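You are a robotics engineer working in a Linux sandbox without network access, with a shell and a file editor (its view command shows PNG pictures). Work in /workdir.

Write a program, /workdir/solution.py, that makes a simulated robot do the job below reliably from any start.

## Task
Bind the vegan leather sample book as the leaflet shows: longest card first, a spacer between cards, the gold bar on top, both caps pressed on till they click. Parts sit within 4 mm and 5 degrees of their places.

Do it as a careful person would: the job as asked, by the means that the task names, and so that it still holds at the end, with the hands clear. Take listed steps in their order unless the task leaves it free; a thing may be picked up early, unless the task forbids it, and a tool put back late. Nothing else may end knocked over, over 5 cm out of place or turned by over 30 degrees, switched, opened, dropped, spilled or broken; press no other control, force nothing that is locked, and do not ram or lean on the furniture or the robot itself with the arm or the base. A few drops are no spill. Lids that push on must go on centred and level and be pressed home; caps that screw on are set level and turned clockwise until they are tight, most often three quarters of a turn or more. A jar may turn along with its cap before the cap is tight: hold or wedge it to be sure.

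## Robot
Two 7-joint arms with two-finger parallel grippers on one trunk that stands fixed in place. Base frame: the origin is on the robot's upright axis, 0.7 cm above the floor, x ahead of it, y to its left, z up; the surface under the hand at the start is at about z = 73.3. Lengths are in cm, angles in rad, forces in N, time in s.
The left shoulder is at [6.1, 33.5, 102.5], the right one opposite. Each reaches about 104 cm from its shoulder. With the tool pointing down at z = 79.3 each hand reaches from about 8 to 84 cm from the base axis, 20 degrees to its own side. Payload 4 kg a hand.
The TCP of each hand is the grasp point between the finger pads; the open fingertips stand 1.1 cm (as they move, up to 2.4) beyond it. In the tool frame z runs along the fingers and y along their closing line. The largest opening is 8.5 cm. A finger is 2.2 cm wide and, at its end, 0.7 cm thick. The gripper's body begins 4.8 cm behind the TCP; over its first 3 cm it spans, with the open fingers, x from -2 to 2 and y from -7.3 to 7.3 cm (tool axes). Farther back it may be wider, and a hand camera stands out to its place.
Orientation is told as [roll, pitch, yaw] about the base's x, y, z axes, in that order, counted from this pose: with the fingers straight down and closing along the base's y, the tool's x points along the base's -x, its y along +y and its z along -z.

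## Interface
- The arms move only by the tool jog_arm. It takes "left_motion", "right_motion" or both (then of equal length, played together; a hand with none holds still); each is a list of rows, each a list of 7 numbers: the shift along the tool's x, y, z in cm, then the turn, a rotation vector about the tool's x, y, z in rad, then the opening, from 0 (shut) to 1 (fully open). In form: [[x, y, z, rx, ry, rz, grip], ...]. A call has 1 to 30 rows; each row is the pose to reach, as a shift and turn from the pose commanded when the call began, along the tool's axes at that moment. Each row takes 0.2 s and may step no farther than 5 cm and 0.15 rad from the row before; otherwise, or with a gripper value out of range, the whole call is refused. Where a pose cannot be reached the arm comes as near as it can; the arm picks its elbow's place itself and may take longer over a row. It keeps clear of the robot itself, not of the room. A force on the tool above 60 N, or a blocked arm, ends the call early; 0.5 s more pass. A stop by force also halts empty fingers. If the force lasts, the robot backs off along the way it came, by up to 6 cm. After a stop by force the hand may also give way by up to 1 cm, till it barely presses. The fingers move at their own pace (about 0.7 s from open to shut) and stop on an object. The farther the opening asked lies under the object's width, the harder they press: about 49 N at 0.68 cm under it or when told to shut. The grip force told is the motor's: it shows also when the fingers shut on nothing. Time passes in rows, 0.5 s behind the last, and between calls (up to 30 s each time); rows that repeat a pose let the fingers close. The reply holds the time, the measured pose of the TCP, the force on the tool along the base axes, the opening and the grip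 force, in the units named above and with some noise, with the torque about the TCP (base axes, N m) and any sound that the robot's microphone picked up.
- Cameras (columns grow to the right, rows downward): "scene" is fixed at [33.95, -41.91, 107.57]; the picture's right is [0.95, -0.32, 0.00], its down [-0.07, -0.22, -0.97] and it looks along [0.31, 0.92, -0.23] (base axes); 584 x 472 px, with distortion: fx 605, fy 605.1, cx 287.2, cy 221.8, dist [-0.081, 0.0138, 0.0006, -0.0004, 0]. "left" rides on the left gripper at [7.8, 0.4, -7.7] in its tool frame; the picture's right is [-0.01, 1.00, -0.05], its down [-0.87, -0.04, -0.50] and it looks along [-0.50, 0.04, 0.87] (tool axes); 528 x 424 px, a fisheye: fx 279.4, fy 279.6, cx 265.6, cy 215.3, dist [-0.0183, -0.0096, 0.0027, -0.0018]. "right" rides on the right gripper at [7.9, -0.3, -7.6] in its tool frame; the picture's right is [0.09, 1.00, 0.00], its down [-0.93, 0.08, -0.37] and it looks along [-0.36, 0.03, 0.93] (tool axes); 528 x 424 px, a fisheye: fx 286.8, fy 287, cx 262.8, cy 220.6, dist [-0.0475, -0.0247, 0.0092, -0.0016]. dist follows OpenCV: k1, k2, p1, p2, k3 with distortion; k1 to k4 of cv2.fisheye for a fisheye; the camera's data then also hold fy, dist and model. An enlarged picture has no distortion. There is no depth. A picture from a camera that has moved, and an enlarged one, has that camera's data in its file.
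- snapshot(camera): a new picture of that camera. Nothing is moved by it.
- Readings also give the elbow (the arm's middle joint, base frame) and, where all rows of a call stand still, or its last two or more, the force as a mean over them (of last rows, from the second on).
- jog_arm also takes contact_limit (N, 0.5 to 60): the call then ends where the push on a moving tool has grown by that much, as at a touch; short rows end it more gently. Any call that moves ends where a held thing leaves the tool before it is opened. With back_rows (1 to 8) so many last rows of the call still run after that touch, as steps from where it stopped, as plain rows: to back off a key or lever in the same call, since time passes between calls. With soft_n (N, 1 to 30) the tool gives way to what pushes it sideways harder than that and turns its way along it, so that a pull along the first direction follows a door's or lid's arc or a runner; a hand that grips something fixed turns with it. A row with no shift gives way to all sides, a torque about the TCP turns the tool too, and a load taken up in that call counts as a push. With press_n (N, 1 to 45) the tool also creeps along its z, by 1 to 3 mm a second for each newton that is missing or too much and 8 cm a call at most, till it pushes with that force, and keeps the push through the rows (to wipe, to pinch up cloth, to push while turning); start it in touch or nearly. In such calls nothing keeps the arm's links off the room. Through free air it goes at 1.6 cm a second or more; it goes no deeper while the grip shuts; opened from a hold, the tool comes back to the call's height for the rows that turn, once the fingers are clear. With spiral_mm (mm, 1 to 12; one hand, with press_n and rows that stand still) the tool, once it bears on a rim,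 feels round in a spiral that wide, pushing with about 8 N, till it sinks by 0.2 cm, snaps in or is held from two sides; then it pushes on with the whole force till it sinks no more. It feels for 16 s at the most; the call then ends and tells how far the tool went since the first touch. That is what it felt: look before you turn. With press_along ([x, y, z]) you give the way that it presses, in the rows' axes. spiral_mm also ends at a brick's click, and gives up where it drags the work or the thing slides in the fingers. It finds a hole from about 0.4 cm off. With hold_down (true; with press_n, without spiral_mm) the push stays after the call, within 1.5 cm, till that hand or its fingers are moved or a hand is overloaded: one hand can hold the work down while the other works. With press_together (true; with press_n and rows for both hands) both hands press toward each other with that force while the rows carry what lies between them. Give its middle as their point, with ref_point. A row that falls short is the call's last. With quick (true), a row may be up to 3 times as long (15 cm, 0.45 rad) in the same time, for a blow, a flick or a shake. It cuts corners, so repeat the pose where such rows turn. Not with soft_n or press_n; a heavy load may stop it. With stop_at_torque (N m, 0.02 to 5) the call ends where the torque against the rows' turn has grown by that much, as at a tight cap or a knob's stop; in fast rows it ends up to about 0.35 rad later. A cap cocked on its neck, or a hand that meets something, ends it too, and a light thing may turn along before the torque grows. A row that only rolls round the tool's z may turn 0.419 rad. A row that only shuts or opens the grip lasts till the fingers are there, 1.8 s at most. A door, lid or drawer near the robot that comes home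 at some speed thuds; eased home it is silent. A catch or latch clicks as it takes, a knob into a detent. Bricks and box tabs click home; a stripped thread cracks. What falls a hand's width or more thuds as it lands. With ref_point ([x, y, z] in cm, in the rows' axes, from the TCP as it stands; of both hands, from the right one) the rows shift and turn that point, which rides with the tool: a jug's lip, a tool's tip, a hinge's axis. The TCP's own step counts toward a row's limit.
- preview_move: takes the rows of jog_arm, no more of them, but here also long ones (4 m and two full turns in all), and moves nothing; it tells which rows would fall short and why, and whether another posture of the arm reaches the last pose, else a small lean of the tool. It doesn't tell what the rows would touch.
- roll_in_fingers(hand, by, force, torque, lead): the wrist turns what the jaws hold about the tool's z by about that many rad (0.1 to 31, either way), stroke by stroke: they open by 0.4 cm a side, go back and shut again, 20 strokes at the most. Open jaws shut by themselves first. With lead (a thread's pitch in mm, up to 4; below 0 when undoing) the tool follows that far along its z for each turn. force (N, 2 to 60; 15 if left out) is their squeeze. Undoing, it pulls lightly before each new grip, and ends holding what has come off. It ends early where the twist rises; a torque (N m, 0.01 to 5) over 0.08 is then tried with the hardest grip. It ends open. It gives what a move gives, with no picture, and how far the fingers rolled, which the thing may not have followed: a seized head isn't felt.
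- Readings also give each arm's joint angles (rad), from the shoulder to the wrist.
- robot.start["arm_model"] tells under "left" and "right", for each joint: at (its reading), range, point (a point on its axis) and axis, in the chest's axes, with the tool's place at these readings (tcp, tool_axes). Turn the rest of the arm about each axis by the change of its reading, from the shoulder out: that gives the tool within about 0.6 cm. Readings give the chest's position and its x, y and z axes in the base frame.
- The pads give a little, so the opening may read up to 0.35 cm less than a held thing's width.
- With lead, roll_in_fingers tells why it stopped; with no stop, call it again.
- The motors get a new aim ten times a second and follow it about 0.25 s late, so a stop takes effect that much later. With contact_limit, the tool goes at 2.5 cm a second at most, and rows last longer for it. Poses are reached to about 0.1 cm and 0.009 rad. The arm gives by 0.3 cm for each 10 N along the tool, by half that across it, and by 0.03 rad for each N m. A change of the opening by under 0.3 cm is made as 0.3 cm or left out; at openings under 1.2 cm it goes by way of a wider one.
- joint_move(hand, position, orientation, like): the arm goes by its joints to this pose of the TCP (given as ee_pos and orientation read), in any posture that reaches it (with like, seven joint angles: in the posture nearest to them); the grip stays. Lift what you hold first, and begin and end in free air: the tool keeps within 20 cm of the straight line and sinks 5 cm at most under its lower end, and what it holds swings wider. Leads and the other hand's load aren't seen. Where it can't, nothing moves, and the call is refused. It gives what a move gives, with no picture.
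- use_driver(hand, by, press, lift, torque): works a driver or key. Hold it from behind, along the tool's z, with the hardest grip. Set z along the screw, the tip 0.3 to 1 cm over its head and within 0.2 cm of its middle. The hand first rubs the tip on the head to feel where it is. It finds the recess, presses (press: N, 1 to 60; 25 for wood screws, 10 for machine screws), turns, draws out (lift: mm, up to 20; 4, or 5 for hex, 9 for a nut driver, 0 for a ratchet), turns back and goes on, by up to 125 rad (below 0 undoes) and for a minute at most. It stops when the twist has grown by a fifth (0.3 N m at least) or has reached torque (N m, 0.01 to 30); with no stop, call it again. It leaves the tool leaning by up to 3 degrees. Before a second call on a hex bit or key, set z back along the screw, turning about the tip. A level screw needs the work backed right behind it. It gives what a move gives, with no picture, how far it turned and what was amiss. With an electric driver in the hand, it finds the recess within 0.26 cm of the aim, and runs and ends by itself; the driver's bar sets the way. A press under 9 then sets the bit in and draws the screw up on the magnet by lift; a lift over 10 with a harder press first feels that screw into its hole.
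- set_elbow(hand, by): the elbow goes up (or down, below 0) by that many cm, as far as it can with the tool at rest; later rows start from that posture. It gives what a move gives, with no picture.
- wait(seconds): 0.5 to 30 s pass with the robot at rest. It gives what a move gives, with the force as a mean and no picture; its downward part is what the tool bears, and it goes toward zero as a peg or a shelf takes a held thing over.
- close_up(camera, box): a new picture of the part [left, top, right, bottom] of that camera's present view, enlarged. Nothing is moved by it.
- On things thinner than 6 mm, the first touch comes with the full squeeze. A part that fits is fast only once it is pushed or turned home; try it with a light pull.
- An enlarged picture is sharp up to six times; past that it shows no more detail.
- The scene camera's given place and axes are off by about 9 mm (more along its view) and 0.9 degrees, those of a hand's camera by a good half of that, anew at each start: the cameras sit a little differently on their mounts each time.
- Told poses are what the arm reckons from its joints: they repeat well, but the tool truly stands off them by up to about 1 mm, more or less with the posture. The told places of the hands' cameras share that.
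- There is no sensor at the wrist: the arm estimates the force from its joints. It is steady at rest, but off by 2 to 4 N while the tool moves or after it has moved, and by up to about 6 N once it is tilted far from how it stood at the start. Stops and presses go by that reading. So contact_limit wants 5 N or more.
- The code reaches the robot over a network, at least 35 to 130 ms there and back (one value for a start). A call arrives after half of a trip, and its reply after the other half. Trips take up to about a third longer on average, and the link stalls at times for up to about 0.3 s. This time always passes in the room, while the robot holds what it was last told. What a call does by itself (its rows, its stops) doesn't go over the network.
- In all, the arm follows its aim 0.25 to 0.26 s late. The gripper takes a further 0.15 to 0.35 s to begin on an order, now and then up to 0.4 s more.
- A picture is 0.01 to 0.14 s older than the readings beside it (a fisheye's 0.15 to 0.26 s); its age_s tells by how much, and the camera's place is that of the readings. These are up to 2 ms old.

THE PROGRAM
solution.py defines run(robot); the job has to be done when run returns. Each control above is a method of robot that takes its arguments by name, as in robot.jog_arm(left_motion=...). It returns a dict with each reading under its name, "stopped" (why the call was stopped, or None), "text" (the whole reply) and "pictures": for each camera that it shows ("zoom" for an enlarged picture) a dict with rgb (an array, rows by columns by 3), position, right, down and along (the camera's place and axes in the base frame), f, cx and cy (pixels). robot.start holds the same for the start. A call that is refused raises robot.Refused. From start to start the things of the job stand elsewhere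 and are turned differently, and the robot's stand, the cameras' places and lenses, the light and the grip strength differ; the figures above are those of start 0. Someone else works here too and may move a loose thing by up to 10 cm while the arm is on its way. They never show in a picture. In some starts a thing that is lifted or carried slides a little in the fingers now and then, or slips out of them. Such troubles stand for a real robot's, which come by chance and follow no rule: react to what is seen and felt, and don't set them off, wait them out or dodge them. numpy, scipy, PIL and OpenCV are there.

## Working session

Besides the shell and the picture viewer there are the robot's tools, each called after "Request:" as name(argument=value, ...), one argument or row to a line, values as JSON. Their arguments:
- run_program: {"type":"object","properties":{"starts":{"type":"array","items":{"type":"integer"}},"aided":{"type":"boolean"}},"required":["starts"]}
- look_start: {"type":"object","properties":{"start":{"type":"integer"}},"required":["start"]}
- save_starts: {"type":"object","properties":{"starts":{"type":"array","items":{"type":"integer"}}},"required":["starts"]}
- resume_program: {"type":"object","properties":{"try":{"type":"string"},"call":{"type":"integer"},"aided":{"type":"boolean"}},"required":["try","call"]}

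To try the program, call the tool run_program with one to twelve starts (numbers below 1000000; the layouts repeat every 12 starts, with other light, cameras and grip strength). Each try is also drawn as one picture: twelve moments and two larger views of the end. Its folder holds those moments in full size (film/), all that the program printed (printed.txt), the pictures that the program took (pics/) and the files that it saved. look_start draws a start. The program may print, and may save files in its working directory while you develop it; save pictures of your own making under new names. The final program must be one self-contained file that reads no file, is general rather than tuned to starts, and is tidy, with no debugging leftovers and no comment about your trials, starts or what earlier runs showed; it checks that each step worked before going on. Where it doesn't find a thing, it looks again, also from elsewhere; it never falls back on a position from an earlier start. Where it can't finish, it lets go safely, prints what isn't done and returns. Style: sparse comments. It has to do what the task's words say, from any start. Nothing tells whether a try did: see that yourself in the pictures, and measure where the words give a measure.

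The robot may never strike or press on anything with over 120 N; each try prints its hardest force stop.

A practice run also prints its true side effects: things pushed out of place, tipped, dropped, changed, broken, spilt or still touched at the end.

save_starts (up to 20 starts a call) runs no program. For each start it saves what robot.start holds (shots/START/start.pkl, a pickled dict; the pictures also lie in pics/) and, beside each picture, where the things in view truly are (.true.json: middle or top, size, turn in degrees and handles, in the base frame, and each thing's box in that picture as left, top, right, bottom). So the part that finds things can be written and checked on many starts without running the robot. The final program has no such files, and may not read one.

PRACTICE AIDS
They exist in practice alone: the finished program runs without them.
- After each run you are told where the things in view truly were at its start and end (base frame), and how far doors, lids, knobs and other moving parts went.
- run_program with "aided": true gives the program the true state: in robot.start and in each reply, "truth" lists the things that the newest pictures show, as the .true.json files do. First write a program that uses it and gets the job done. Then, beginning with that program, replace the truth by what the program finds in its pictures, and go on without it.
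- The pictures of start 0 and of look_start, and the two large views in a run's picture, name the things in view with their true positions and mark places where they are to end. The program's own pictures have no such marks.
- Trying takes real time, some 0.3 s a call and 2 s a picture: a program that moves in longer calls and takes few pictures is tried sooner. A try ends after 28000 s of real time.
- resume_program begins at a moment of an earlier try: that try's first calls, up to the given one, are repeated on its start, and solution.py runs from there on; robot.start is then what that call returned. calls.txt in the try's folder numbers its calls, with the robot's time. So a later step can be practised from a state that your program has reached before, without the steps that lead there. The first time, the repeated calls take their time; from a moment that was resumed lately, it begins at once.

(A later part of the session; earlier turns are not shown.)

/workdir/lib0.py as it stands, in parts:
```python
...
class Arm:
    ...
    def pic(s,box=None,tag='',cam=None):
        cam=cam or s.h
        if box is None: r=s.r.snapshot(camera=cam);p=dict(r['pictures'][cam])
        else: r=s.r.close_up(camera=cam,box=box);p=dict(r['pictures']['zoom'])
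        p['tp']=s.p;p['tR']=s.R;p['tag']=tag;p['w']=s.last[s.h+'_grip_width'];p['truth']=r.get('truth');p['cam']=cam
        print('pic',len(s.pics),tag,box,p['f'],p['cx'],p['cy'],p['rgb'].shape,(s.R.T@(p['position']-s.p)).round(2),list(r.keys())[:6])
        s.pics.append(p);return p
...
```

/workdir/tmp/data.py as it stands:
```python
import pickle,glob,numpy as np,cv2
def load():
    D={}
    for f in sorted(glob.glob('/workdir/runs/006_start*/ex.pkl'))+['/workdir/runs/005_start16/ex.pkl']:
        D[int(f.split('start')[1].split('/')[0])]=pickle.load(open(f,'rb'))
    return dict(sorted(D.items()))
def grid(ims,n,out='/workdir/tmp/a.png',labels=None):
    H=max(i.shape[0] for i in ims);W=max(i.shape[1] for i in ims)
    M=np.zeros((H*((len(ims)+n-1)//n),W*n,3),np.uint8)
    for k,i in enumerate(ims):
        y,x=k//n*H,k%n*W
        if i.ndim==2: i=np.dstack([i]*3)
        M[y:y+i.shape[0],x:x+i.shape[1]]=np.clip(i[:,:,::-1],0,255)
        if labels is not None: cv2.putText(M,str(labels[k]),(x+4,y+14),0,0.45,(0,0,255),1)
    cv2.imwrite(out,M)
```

View /workdir/tmp/a.png

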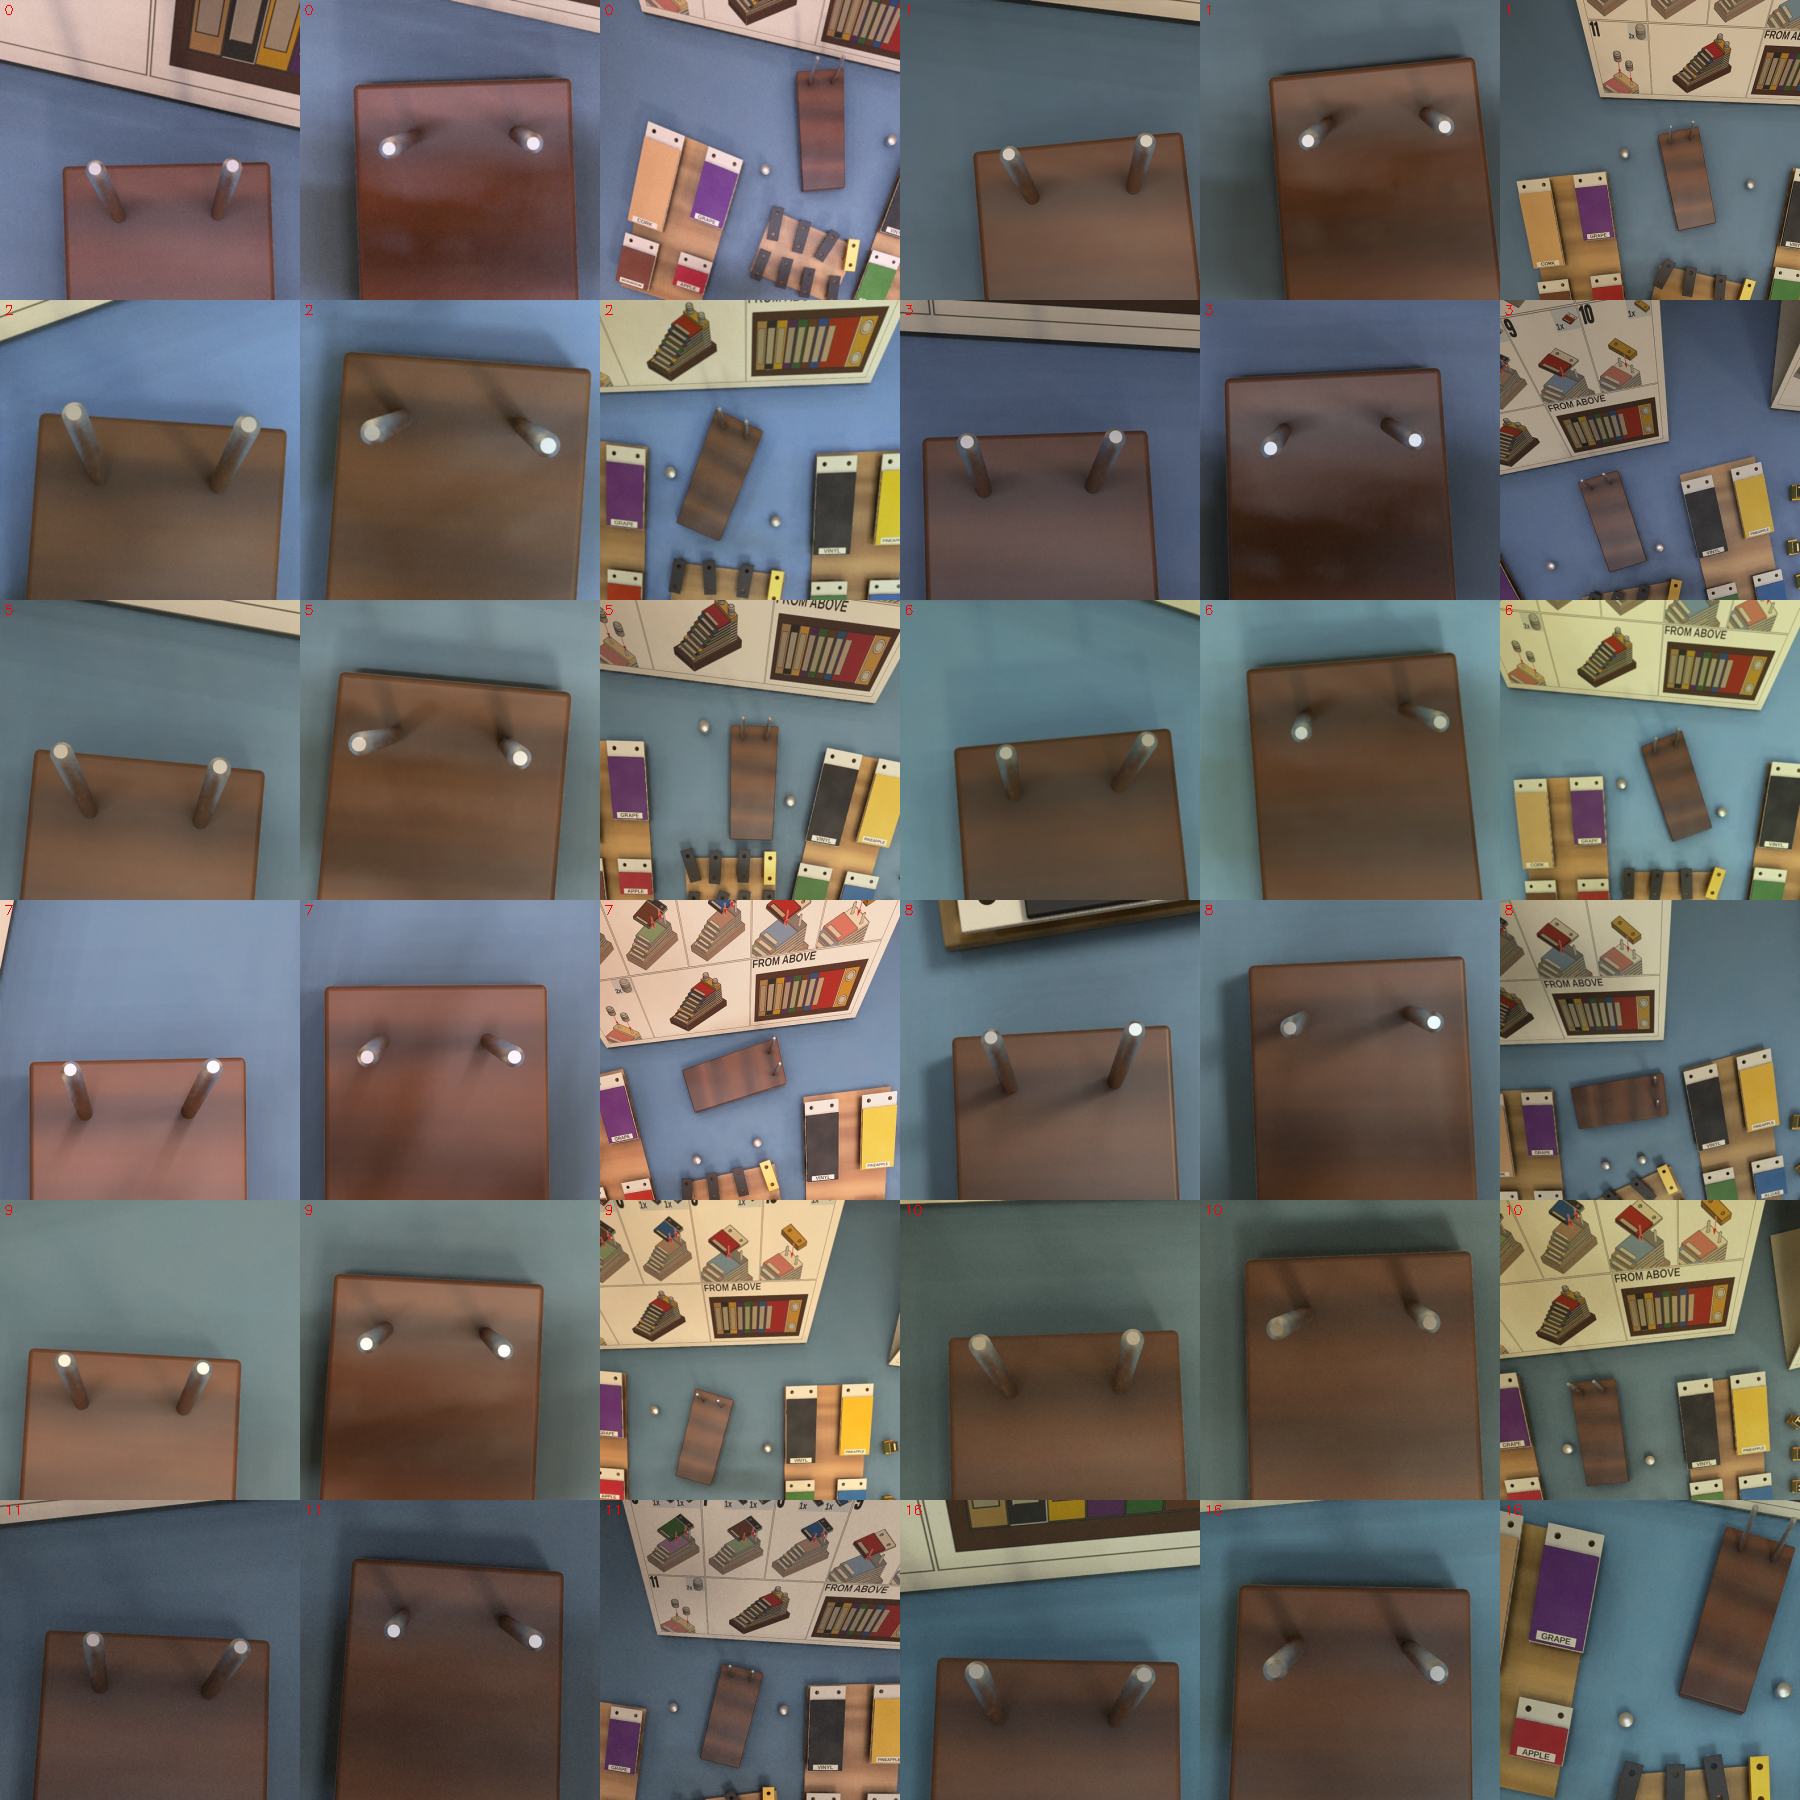

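```bash
mkdir -p /workdir/src; cd /workdir; cat > src/a_head.py <<'E'
"""Binds the vegan leather sample book with the left hand and its camera.

The hand leans forward, so that it reaches the posts and its camera looks down on the work.
A part's frame has x toward the bound end of the book, y along the pair of holes and z up.
"""
from dataclasses import dataclass, replace

import cv2
import numpy as np
from scipy import fft
from scipy.optimize import least_squares
from scipy.spatial.transform import Rotation

# Proportions of the kit in cm; their common scale is measured.
WIDTH, STRIP, PITCH, HOLE = 5.6, 2.0, 3.4, 0.33
THICK = {"card": 0.22, "spacer": 0.3, "bar": 0.6}
LEATHER = 0.3
LENGTHS = 15.2 - 1.3 * np.arange(8)
BASE_LENGTH, BASE_WIDTH, BASE_HEIGHT, POST_INSET = 16.6, 7.2, 1.6, 1.7
POST_HEIGHT, POST_TIP = 5.8, 0.15
CAP_RADIUS, CAP_RIM = 0.7, 1.15

UP = np.array([0.0, 0.0, 1.0])
FINGERS_DOWN = np.diag([-1.0, 1.0, -1.0])


class Trouble(Exception):
    """A step did not work."""


def turn(vector):
    return Rotation.from_rotvec(vector).as_matrix()


def yawed(angle):
    return turn(UP * angle)


def wrap(angle):
    return (angle + np.pi) % (2 * np.pi) - np.pi


def norm(v):
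    return float(np.linalg.norm(v))


def finger_reach(opening):
    """How far the fingertips stand beyond the TCP at this opening."""
    return np.sqrt(5.75 ** 2 - (opening / 2 - 0.56) ** 2) - 3.3


E
cat > src/b_vision.py <<'E'
# ---------------------------------------------------------------- pictures

class View:
    """An enlarged picture of the hand camera. mount is the camera's error: turn, then shift."""

    def __init__(self, picture, tool_p, tool_R, opening, mount):
        self.image = cv2.GaussianBlur(picture["rgb"].astype(np.float32), (0, 0), 0.7)
        self.told_p = np.array(picture["position"], float)
        self.told_R = np.column_stack([picture[k] for k in ("right", "down", "along")])
        self.f = picture["f"]
        self.c = np.array([picture["cx"], picture["cy"]])
        self.tool_p, self.tool_R, self.opening = tool_p, tool_R, opening
        self.set_mount(mount)

    def set_mount(self, mount):
        self.R = self.told_R @ turn(mount[:3])
        self.p = self.told_p + self.told_R @ mount[3:]
        self.clear = np.zeros(self.image.shape[:2], np.uint8)
        self.clear[2:-2, 2:-2] = 1
        w, z = self.opening / 2, finger_reach(self.opening)
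        pad = [(0.95, w, z), (0.95, w + 0.7, z), (1.1, w, z - 0.4), (1.1, w + 0.7, z - 0.4),
               (0.8, w + 1.3, z - 1.0), (1.1, w, z - 4.0), (1.1, w + 1.5, z - 4.0)]
        links = [(2, w + 0.1, z - 3.9), (2, w + 3.2, z - 4.5), (2, 0.5, -7.5), (2, 7, -7.5)]
        body = [(1.6, 0, -7.0), (1.6, 3.5, -7.0), (3.8, 0, -8.5), (3.8, 3.5, -8.5)]
        for solid in (pad, links, body):
            for side in (-1, 1):
                corners = np.array([(sx * x, side * y, z) for x, y, z in solid for sx in (-1, 1)])
                uv = np.clip(self.project(self.tool_p + corners @ self.tool_R.T), -2e4, 2e4)
                cv2.fillConvexPoly(self.clear, cv2.convexHull(uv.astype(np.int32)), 0)

    def project(self, points):
        q = (points - self.p) @ self.R
        return self.c + self.f * q[..., :2] / np.maximum(q[..., 2:], 0.3)

    def rays(self, uv):
        return np.append((uv - self.c) / self.f, np.ones_like(uv[..., :1]), axis=-1) @ self.R.T

    def slid_to(self, point, z):
        """The point at height z that is seen in the same place."""
        return self.p + (point - self.p) * (z - self.p[2]) / (point[2] - self.p[2])

    def pixels(self, uv):
        """Colours on a 2-D array of picture points, and which of them are in clear view."""
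        uv = uv.astype(np.float32)
        return (cv2.remap(self.image, uv, None, cv2.INTER_LINEAR, borderMode=cv2.BORDER_REPLICATE),
                cv2.remap(self.clear, uv, None, cv2.INTER_NEAREST) > 0)

    def patch(self, part, xs, ys, z=0.0):
        grid = np.stack(np.meshgrid(xs, ys, [z], indexing="ij"), -1)[:, :, 0]
        return self.pixels(self.project(part.at(grid)))

    def colour(self, part, xs, ys, z=0.0):
        colours, clear = self.patch(part, xs, ys, z)
        return np.median(colours[clear] if clear.any() else colours.reshape(-1, 3), axis=0)


class Plan:
    """A view redrawn from above on a level square, with the directions of its edges."""

    def __init__(self, view, middle, half, res):
        self.res, self.size = res, int(2 * half * res) + 1
        self.corner = np.array(middle, float) - [half, half, 0]
        steps = np.arange(self.size) / res
        grid = self.corner + np.stack(np.meshgrid(steps, steps, [0.0], indexing="ij"), -1)[:, :, 0]
        shrink = view.f / norm(view.p - middle) / res
        image = cv2.GaussianBlur(view.image, (0, 0), 0.45 * shrink) if shrink > 1.2 else view.image
        uv = view.project(grid).astype(np.float32)
        self.image = cv2.remap(image, uv, None, cv2.INTER_LINEAR, borderMode=cv2.BORDER_REPLICATE)
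        self.clear = cv2.remap(view.clear, uv, None, cv2.INTER_NEAREST) > 0
        soft = np.log(cv2.GaussianBlur(self.image, (0, 0), 0.6) + 40)
        slope = (cv2.Scharr(soft, -1, 0, 1) + 1j * cv2.Scharr(soft, -1, 1, 0)) / 32
        edges = (slope ** 2).sum(2) / ((abs(slope) ** 2).sum(2) + 0.03 ** 2) * self.clear
        self.edges = edges.astype(np.complex64)

    def match(self, outline, scales, yaws):
        """For each place: the best agreement with the outline, and its scale and yaw."""
        margin = int(np.hypot(*outline[:, :2].T).max() * max(scales) * self.res) + 2
        n = fft.next_fast_len(self.size + margin)
        spectrum = fft.fft2(self.edges, (n, n))
        best = np.full((3, self.size, self.size), -1.0, np.float32)
        for scale in scales:
            for yaw in yaws:
                spots = (outline[:, 0] + 1j * outline[:, 1]) * np.exp(1j * yaw) * scale * self.res
                normals = (outline[:, 3] + 1j * outline[:, 4]) * np.exp(1j * yaw)
                kernel = np.zeros((n, n), np.complex64)
                cells = np.rint(spots.real).astype(int) % n, np.rint(spots.imag).astype(int) % n
                np.add.at(kernel, cells, normals ** 2 / len(outline))
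                score = fft.ifft2(spectrum * fft.fft2(kernel).conj()).real[:self.size, :self.size]
                better = score > best[0]
                best[0][better], best[1][better], best[2][better] = score[better], scale, yaw
        return best

    def find(self, kind, outline, scales, yaws, least, apart=1.0, most=30):
        score, scale, yaw = self.match(outline, scales, yaws)
        found = []
        while len(found) < most and score.max() > least:
            i, j = np.unravel_index(score.argmax(), score.shape)
            p = self.corner + np.array([i, j, 0]) / self.res
            found.append(Part(kind, p, yawed(yaw[i, j]), float(scale[i, j]), float(score[i, j])))
            cv2.circle(score, (int(j), int(i)), int(apart * self.res), -1, -1)
        return found


# ---------------------------------------------------------------- shapes

@dataclass(eq=False)
class Part:
    kind: str
    p: np.ndarray
    R: np.ndarray
    scale: float
    quality: float = 0.0
    rank: int = -1

    def at(self, local):
        return self.p + self.scale * np.asarray(local, float) @ self.R.T

    @property
    def yaw(self):
        return float(np.arctan2(-self.R[0, 1], self.R[1, 1]))

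    def reversed(self):
        return replace(self, R=self.R @ yawed(np.pi))


# An outline has one row for each edge point: x, y, z, its normal's x and y, and the wall's height.
def line(a, b, normal, z=0.0, wall=0.0, step=0.2):
    count = max(2, int(norm(np.subtract(b, a)) / step))
    points = np.linspace(a, b, count + 2)[1:-1]
    return np.hstack([points, np.tile([z, *normal, wall], (count, 1))])


def rectangle(x0, x1, half, **style):
    return np.vstack([line((x0, -half), (x0, half), (-1, 0), **style),
                      line((x1, -half), (x1, half), (1, 0), **style),
                      line((x0, -half), (x1, -half), (0, -1), **style),
                      line((x0, half), (x1, half), (0, 1), **style)])


def circle(y, radius, sign=1, wall=0.0, count=24):
    a = np.arange(count) * 2 * np.pi / count
    c, s = np.cos(a), np.sin(a)
    return np.column_stack([radius * c, y + radius * s, 0 * a, sign * c, sign * s, 0 * a + wall])


def strip_outline(wall):
    holes = [circle(y, HOLE, -1, wall) for y in (-PITCH / 2, PITCH / 2)]
    return np.vstack([rectangle(-STRIP / 2, STRIP / 2, WIDTH / 2, wall=wall), *holes])


def edge_hits(view, part, outline, reach):
    """Seeks the edge across each outline point, up to reach cm away."""
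    top = part.at(outline[:, :3])
    normal = outline[:, 3:5] @ part.R.T[:2]
    uv = view.project(top)
    along = view.project(top + 0.05 * np.cross(part.R[:, 2], normal)) - uv
    along /= np.linalg.norm(along, axis=1, keepdims=True) + 1e-9
    across = along[:, ::-1] * [1, -1]
    gain = ((view.project(top + 0.05 * normal) - uv) * across).sum(1) / 0.05
    across *= np.sign(gain)[:, None]

    # Where a wall shows, the edge found may be its top or its foot.
    local = outline[:, :3].copy()
    local[:, 2] -= outline[:, 5] / 2 * (((view.p - top) * normal).sum(1) > 0)
    middle = view.project(part.at(local))
    doubt = abs(((middle - uv) * across).sum(1))

    px = float(np.median(abs(gain)))
    width = max(reach * px, 1.5) + doubt
    span = min(np.ceil(width.max()) + 2, 60)
    t = np.arange(-span, span + 0.1, 0.5)
    comb = middle[:, None] + t[None, :, None] * across[:, None]
    samples = [view.pixels(comb + k * along[:, None]) for k in (-1, 0, 1)]
    profile = sum(colours for colours, _ in samples) / 3
    slope = np.linalg.norm(profile[:, 2:] - profile[:, :-2], axis=2)
    t = t[1:-1]
    peak = np.zeros(slope.shape, bool)
    peak[:, 1:-1] = (slope[:, 1:-1] >= slope[:, 2:]) & (slope[:, 1:-1] > slope[:, :-2])
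    near = abs(t) / width[:, None]
    merit = peak * (near <= 1) * np.sqrt(slope) * (1 - 0.5 * near ** 2)
    rows, k = np.arange(len(top)), np.clip(merit.argmax(1), 1, len(t) - 2)
    a, b, c = slope[rows, k - 1], slope[rows, k], slope[rows, k + 1]
    offset = t[k] + 0.25 * np.clip((c - a) / (2 * b - a - c + 1e-6), -1, 1)
    seen = (samples[1][1][:, 1:-1] | (abs(t) > 2)).all(1)
    strength = np.clip((b - 2.5) / 5, 0, 1) * (merit[rows, k] > 0) * seen
    return dict(local=local, across=across, hit=middle + offset[:, None] * across, seen=seen,
                strength=strength, sigma=np.hypot(0.35 + 0.004 * px, 0.7 * doubt))


def fit(views, part, outline, rise=0.0, tilt=0.0, grow=0.0, reaches=(0.3, 0.15, 0.08, 0.05)):
    """Moves the part till its outline lies on the edges; rise, tilt and grow are its leeway."""
    leeway = np.array([5, 5, rise, tilt, tilt, 1, grow, 0.15]) + 1e-6
    x = np.zeros(8)

    def moved(x):
        return replace(part, p=part.p + x[:3], R=turn(x[3:6]) @ part.R, scale=part.scale + x[6])

    def misses(x):
        trial = moved(x)
        return np.concatenate([
            (((view.project(trial.at(h["local"])) - h["hit"]) * h["across"]).sum(1) + x[7])
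            / h["sigma"] for view, h in zip(views, hits)])

    for reach in reaches:
        hits = [edge_hits(view, moved(x), outline, reach) for view in views]
        strength = np.concatenate([h["strength"] for h in hits])
        for slack in (1 + 20 * reach, 1 + 8 * reach, 1 + 3 * reach):
            r = misses(x)
            J = np.column_stack([(misses(x + 1e-4 * e) - r) / 1e-4 for e in np.eye(8)])
            w = 0.1 * strength / (1 + (r / slack) ** 2)
            x -= np.linalg.solve(J.T * w @ J + np.diag(leeway ** -2), J.T @ (w * r) + x / leeway ** 2)
    seen = sum(h["seen"].sum() for h in hits)
    agreed = ((abs(misses(x)) < 2.2) & (strength > 0.2)).sum()
    return replace(moved(x), quality=agreed / max(seen, 0.6 * len(outline)))


E
cat > tmp/v.py <<'E'
import sys,time;sys.path.insert(0,'/workdir/tmp')
from data import *
import glob
for f in sorted(glob.glob('/workdir/src/[a-y]_*.py')): exec(compile(open(f).read(),f,'exec'))
np.set_printoptions(suppress=True,precision=3,linewidth=170)
def V(p,m=np.zeros(6)): return View(p,p['tp'],p['tR'],p['w'],m)
def draw(v,items,up=1):
    im=v.image.copy();im[v.clear==0]*=np.array([0.6,1.3,0.6]);im=np.clip(im,0,255).astype(np.uint8)
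    im=cv2.resize(im,None,fx=up,fy=up,interpolation=cv2.INTER_CUBIC if up>1 else cv2.INTER_AREA)
    for part,o,txt in items:
        for u in (v.project(part.at(o[:,:3]))+0.5)*up-0.5:
            if 0<=u[0]<im.shape[1]-1 and 0<=u[1]<im.shape[0]-1: im[int(round(u[1])),int(round(u[0]))]=(255,0,255)
        u=v.project(part.p)*up;cv2.putText(im,txt,(int(u[0])-20,int(u[1])),0,0.4,(0,255,0),1)
    return im
E
cat > tmp/t1.py <<'E'
from v import *
D=load();ims=[]
O=strip_outline(0.3)
for s in [2,3,10]:
  for p in [p for p in D[s] if p['tag']=='survey'][2:4]+[p for p in D[s] if p['tag']=='cal'][1:2]:
    v=V(p);t=time.time()
    mid=v.slid_to(v.p+v.rays(np.array([264.,264])),75.5)
    pl=Plan(v,mid,22,8)
    F=pl.find('strip',O,[0.88,0.95,1.02,1.09,1.16],np.radians(np.arange(0,180,5)),0.4)
    t1=time.time()-t
    G=[fit([v],f,O,grow=0.1,tilt=0.01) for f in F]
    print(s,len(F),round(t1,1),round(time.time()-t,1),[(round(f.quality,2),round(float(g.quality),2)) for f,g in zip(F,G)])
    ims.append(draw(v,[(g,O,'%.2f %.2f'%(f.quality,g.quality)) for f,g in zip(F,G) if g.quality>0.7]))
grid(ims,3)
E
cd tmp; python3 t1.py
```

```text
2 21 0.4 0.5 [(0.95, 0.76), (0.91, 1.0), (0.87, 0.98), (0.86, 0.94), (0.84, 0.93), (0.82, 0.93), (0.81, 0.93), (0.77, 0.82), (0.74, 0.89), (0.62, 0.55), (0.55, 0.82), (0.46, 0.48), (0.45, 0.58), (0.43, 0.52), (0.43, 0.49), (0.42, 0.46), (0.42, 0.44), (0.41, 0.49), (0.4, 0.4), (0.4, 0.44), (0.4, 0.52)]
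2 30 0.4 0.6 [(0.96, 0.75), (0.94, 0.73), (0.92, 0.78), (0.75, 0.79), (0.64, 0.97), (0.63, 1.0), (0.61, 0.77), (0.59, 0.54), (0.58, 0.85), (0.57, 1.0), (0.56, 0.58), (0.54, 0.6), (0.54, 0.54), (0.53, 0.54), (0.52, 0.52), (0.52, 0.52), (0.49, 0.51), (0.47, 0.66), (0.47, 0.73), (0.47, 0.42), (0.46, 0.44), (0.46, 0.69), (0.46, 0.6), (0.45, 0.48), (0.44, 0.48), (0.44, 0.52), (0.43, 0.59), (0.42, 0.47), (0.42, 0.52), (0.42, 0.42)]
2 11 0.4 0.5 [(0.88, 1.0), (0.87, 0.98), (0.85, 0.98), (0.81, 0.9), (0.77, 0.98), (0.74, 0.9), (0.58, 1.0), (0.51, 0.96), (0.49, 0.44), (0.44, 0.39), (0.4, 0.34)]
3 21 0.4 0.5 [(0.93, 0.91), (0.93, 1.0), (0.84, 0.77), (0.84, 0.97), (0.84, 1.0), (0.83, 0.98), (0.82, 0.98), (0.79, 0.98), (0.74, 0.98), (0.71, 0.98), (0.5, 0.4), (0.48, 0.52), (0.46, 0.61), (0.43, 0.49), (0.43, 0.44), (0.42, 0.45), (0.42, 0.46), (0.42, 0.38), (0.42, 0.35), (0.41, 0.5), (0.4, 0.5)]
3 30 0.4 0.6 [(0.93, 0.78), (0.92, 0.99), (0.69, 0.74), (0.58, 0.7), (0.56, 0.86), (0.53, 0.57), (0.51, 0.8), (0.5, 0.69), (0.48, 0.78), (0.48, 0.49), (0.48, 0.82), (0.47, 0.57), (0.47, 0.78), (0.47, 0.51), (0.46, 0.5), (0.45, 0.49), (0.44, 0.48), (0.44, 0.5), (0.43, 0.45), (0.43, 0.44), (0.43, 0.49), (0.42, 0.44), (0.42, 0.68), (0.42, 0.59), (0.41, 0.47), (0.41, 0.52), (0.41, 0.48), (0.41, 0.5), (0.41, 0.35), (0.41, 0.46)]
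3 10 0.4 0.5 [(0.83, 0.98), (0.81, 0.95), (0.79, 0.98), (0.79, 1.0), (0.78, 0.99), (0.78, 0.91), (0.75, 0.98), (0.51, 0.93), (0.41, 0.36), (0.4, 0.39)]
10 30 0.4 0.6 [(0.95, 0.78), (0.94, 1.0), (0.93, 0.78), (0.81, 0.97), (0.8, 1.0), (0.79, 1.0), (0.79, 0.98), (0.78, 0.98), (0.77, 0.95), (0.74, 0.89), (0.64, 0.66), (0.61, 0.72), (0.57, 0.61), (0.47, 0.47), (0.47, 0.59), (0.46, 0.6), (0.45, 0.48), (0.45, 0.43), (0.44, 0.47), (0.44, 0.5), (0.43, 0.58), (0.43, 0.53), (0.43, 0.4), (0.43, 0.33), (0.43, 0.42), (0.43, 0.57), (0.43, 0.43), (0.42, 0.55), (0.42, 0.57), (0.41, 0.52)]
10 30 0.4 0.6 [(0.95, 0.91), (0.94, 1.0), (0.79, 0.67), (0.64, 0.63), (0.61, 0.58), (0.61, 0.58), (0.59, 0.84), (0.59, 0.59), (0.58, 0.68), (0.58, 0.77), (0.55, 0.54), (0.54, 0.73), (0.53, 0.7), (0.52, 0.55), (0.5, 0.64), (0.49, 0.57), (0.48, 0.56), (0.48, 0.82), (0.47, 0.59), (0.47, 0.47), (0.46, 0.66), (0.46, 0.78), (0.45, 0.79), (0.44, 0.43), (0.44, 0.46), (0.44, 0.57), (0.44, 0.44), (0.44, 0.42), (0.44, 0.56), (0.44, 0.43)]
10 21 0.4 0.5 [(0.83, 0.98), (0.83, 1.0), (0.78, 0.99), (0.77, 0.93), (0.76, 0.89), (0.75, 0.99), (0.71, 0.89), (0.64, 0.74), (0.56, 0.48), (0.53, 0.53), (0.49, 0.92), (0.46, 0.52), (0.44, 0.39), (0.44, 0.46), (0.43, 0.52), (0.42, 0.51), (0.42, 0.39), (0.42, 0.52), (0.41, 0.49), (0.4, 0.47), (0.4, 0.39)]
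```

View /workdir/tmp/a.png

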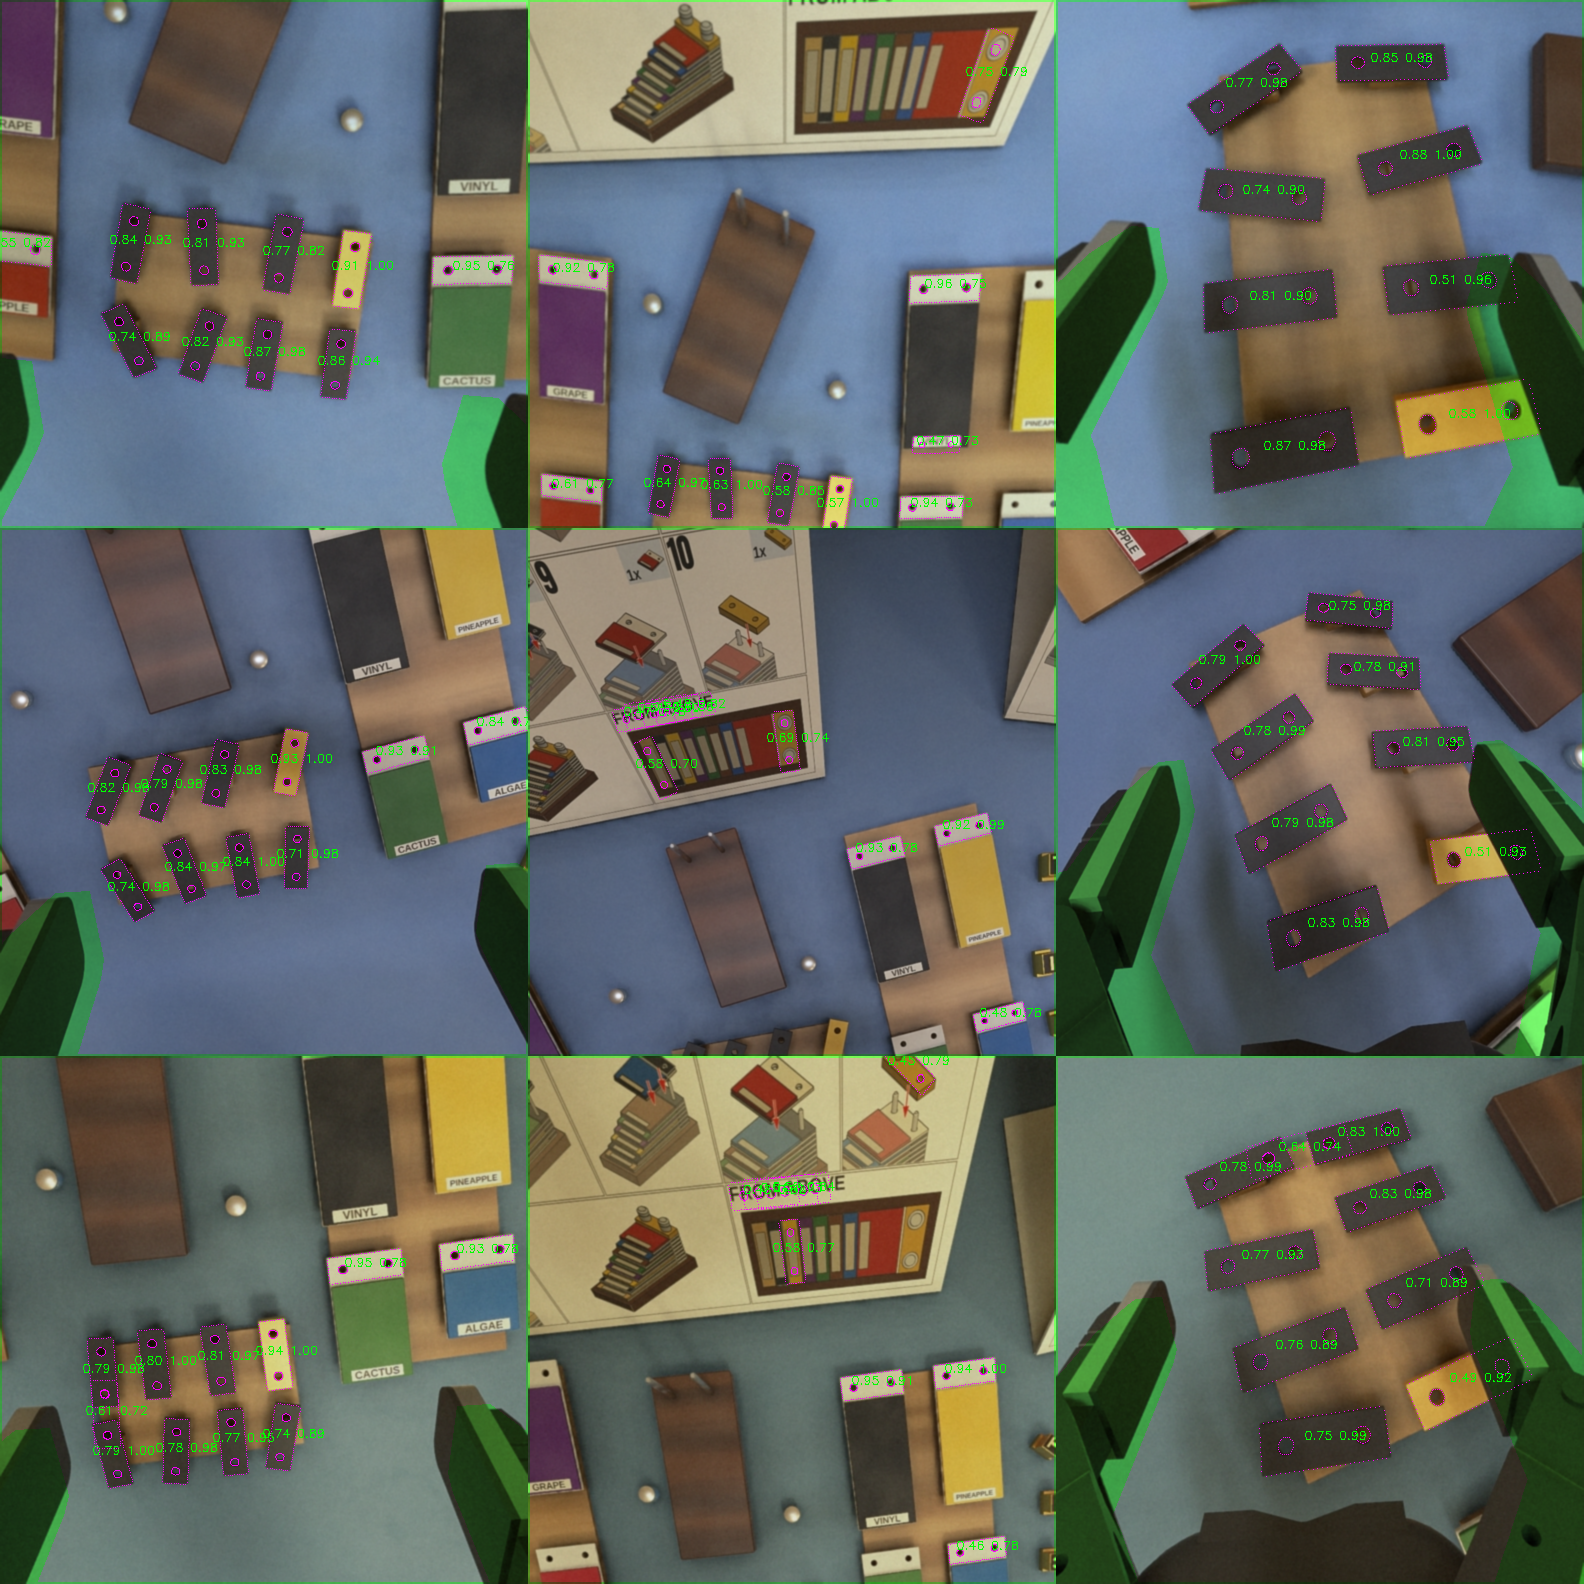

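```bash
cd /workdir; cat > src/c_find.py <<'E'
# ---------------------------------------------------------------- finding things

HALF_TURN = np.radians(np.arange(0, 180, 5))
HOLES = np.array([[0, -PITCH / 2, 0], [0, PITCH / 2, 0]])


def strip_kind(view, part):
    """Tells a card's white tab, a spacer and the gold bar apart; None if the face isn't plain."""
    colours, clear = view.patch(part, np.linspace(-0.7, 0.7, 9), np.linspace(-1.1, 1.1, 12))
    if clear.mean() < 0.5:
        return None
    colours = colours[clear]
    colour = np.median(colours, axis=0)
    part.c=colour;part.sd=np.percentile(abs(colours - colour).max(1), 90)/(colour.max()+40)
    return 'x'


def calibrate(views, sightings, mount, scale):
    """The camera's error and the kit's scale, from strips seen in several views."""
    tracks = []
    for n, (view, strips) in enumerate(zip(views, sightings)):
        spots = [view.project(s.at(HOLES)) for s in strips]
        view.set_mount(mount)
        level = np.median([t["pose"][2] for t in tracks] or [s.p[2] for s in strips])
        holes = [np.array([view.slid_to(view.p + r, level) for r in view.rays(uv)]) for uv in spots]
        poses = [np.append(h.mean(0), np.arctan2(*(h[0] - h[1])[:2] * [1, -1])) for h in holes]
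        pairs = [(k, t, (t["pose"] - pose)[:2]) for k, pose in enumerate(poses) for t in tracks
                 if norm((t["pose"] - pose)[:2]) < 3 and abs(np.sin(t["pose"][3] - pose[3])) < 0.08]
        agreeing = max(([q for q in pairs if norm(q[2] - shift) < 1.2] for _, _, shift in pairs),
                       key=len, default=[])
        for k, track, _ in agreeing:
            same_way = np.cos(track["pose"][3] - poses[k][3]) > 0
            track["seen"].append((n, spots[k] if same_way else spots[k][::-1]))
        tracks += [dict(pose=pose, seen=[(n, spots[k])]) for k, pose in enumerate(poses)
                   if all(k != q[0] for q in agreeing)]
        shared = [t for t in tracks if len(t["seen"]) > 1]
        if not shared:
            continue
        owner, seen = zip(*[(k, s) for k, t in enumerate(shared) for s in t["seen"]])
        told_R = np.array([views[k].told_R for k, _ in seen])
        told_p = np.array([views[k].told_p for k, _ in seen])
        bearings = np.array([(uv - views[k].c) / views[k].f for k, uv in seen])

        def misses(x):
            pose = x[7:].reshape(-1, 4)[list(owner)]
            arm = x[6] * PITCH / 2 * np.column_stack([-np.sin(pose[:, 3]), np.cos(pose[:, 3]), 0 * pose[:, 3]])
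            points = np.stack([pose[:, :3] - arm, pose[:, :3] + arm], 1)
            q = (points - (told_p + told_R @ x[3:6])[:, None]) @ (told_R @ turn(x[:3]))
            miss = (q[..., :2] / q[..., 2:] - bearings).ravel() / 0.002
            return np.concatenate([miss, x[:3] / 0.015, x[3:6] / 0.8])

        start = np.concatenate([mount, [scale], *[t["pose"] for t in shared]])
        result = least_squares(misses, start, loss="soft_l1", x_scale="jac", max_nfev=60)
        mount, scale = result.x[:6], result.x[6]
        for track, pose in zip(shared, result.x[7:].reshape(-1, 4)):
            track["pose"] = pose
    return mount, scale, shared, result
E
cat > tmp/t2.py <<'E'
from v import *
D=load();O=strip_outline(0.3);CAL={}
for s,P in D.items():
    views=[V(p) for p in P if p['tag']=='survey'][2:3]+[V(p) for p in P if p['tag']=='cal']
    S=[]
    for v in views:
        mid=v.slid_to(v.p+v.rays(np.array([264.,264])),75.8)
        F=Plan(v,mid,18,8).find('strip',O,[0.84,0.91,0.98,1.05,1.12,1.2],HALF_TURN,0.6)
        G=[fit([v],f,O,grow=0.1,tilt=0.01) for f in F]
        S.append([g for g in G if g.quality>0.85 and strip_kind(v,g) and g.sd<0.2 and g.c.max()<130])
    t=time.time();m,sc,tr,r=calibrate(views,S,np.zeros(6),1.0)
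    T=P[0]['truth'];ts=np.mean([t['size'][1] for t in T if 'card' in t['name']])/LENGTHS.mean()
    sp=np.array([t['centre'] for t in T if 'spacer' in t['name']])+[0,0,0.15*ts]
    e=np.array([k['pose'][:3]-sp[np.linalg.norm(sp-k['pose'][:3],axis=1).argmin()] for k in tr])
    print(s,[len(x) for x in S],m,'scale %.4f'%(sc/ts),'err',e.mean(0),e.std(0),'rms %.2f'%np.sqrt(np.mean(r.fun**2)),'%.1f'%(time.time()-t))
    CAL[s]=(m,ts,sc)
print(np.sqrt(np.diag(np.linalg.inv(r.jac.T@r.jac)))[:11])
pickle.dump(CAL,open('cal.pkl','wb'))
E
cd tmp; python3 t2.py
```

```text
0 [7, 7, 6, 6, 7, 6] [ 0.006  0.007 -0.005 -0.142  0.251 -0.824] scale 0.9998 err [-0.015  0.011 -0.047] [0.039 0.026 0.014] rms 0.30 0.1
1 [7, 7, 6, 6, 7, 5] [ 0.001 -0.001  0.01  -0.483  0.308 -0.485] scale 0.9999 err [-0.027  0.008 -0.024] [0.049 0.043 0.019] rms 0.37 0.1
2 [6, 6, 6, 5, 7, 3] [-0.004 -0.008  0.002 -0.171  0.445  1.382] scale 0.9979 err [-0.018 -0.018  0.008] [0.039 0.023 0.013] rms 0.23 0.1
3 [7, 7, 7, 6, 7, 5] [-0.002  0.011  0.002  0.137  0.06   0.547] scale 0.9957 err [ 0.135 -0.017 -0.001] [0.038 0.027 0.02 ] rms 0.46 0.1
5 [7, 7, 7, 5, 7, 6] [-0.004  0.01  -0.003  0.268 -0.073 -0.05 ] scale 1.0007 err [ 0.055 -0.055 -0.004] [0.028 0.031 0.035] rms 0.34 0.1
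6 [7, 7, 7, 4, 7, 5] [ 0.004  0.    -0.006 -0.644  0.376 -0.65 ] scale 0.9965 err [ 0.011 -0.027 -0.13 ] [0.028 0.015 0.014] rms 0.19 0.1
7 [7, 7, 7, 6, 7, 5] [-0.003 -0.001 -0.011  0.238 -0.154 -0.272] scale 1.0019 err [-0.053 -0.091  0.029] [0.065 0.03  0.03 ] rms 0.53 0.1
8 [7, 6, 7, 7, 7, 6] [-0.01   0.    -0.002 -0.241  0.414 -0.233] scale 0.9952 err [ 0.003 -0.039  0.021] [0.037 0.022 0.028] rms 0.27 0.1
9 [7, 7, 7, 6, 7, 5] [ 0.002  0.01   0.002  0.237  0.041 -0.753] scale 0.9993 err [-0.028  0.02  -0.011] [0.021 0.031 0.017] rms 0.35 0.1
10 [7, 7, 7, 7, 7, 6] [ 0.001 -0.004 -0.007  0.228  0.422 -0.613] scale 0.9965 err [ 0.073 -0.039 -0.006] [0.02  0.045 0.009] rms 0.47 0.1
11 [7, 7, 7, 6, 7, 6] [-0.002 -0.008 -0.002 -0.261  0.234  0.08 ] scale 0.9978 err [-0.076  0.     0.037] [0.029 0.025 0.009] rms 0.41 0.1
16 [6, 6, 6, 5, 6, 6] [ 0.003 -0.006 -0.002  0.053 -0.356  0.196] scale 1.0016 err [-0.072  0.003 -0.042] [0.044 0.039 0.033] rms 0.32 0.1
[0.001 0.001 0.003 0.032 0.039 0.066 0.006 0.044 0.063 0.107 0.013]
```

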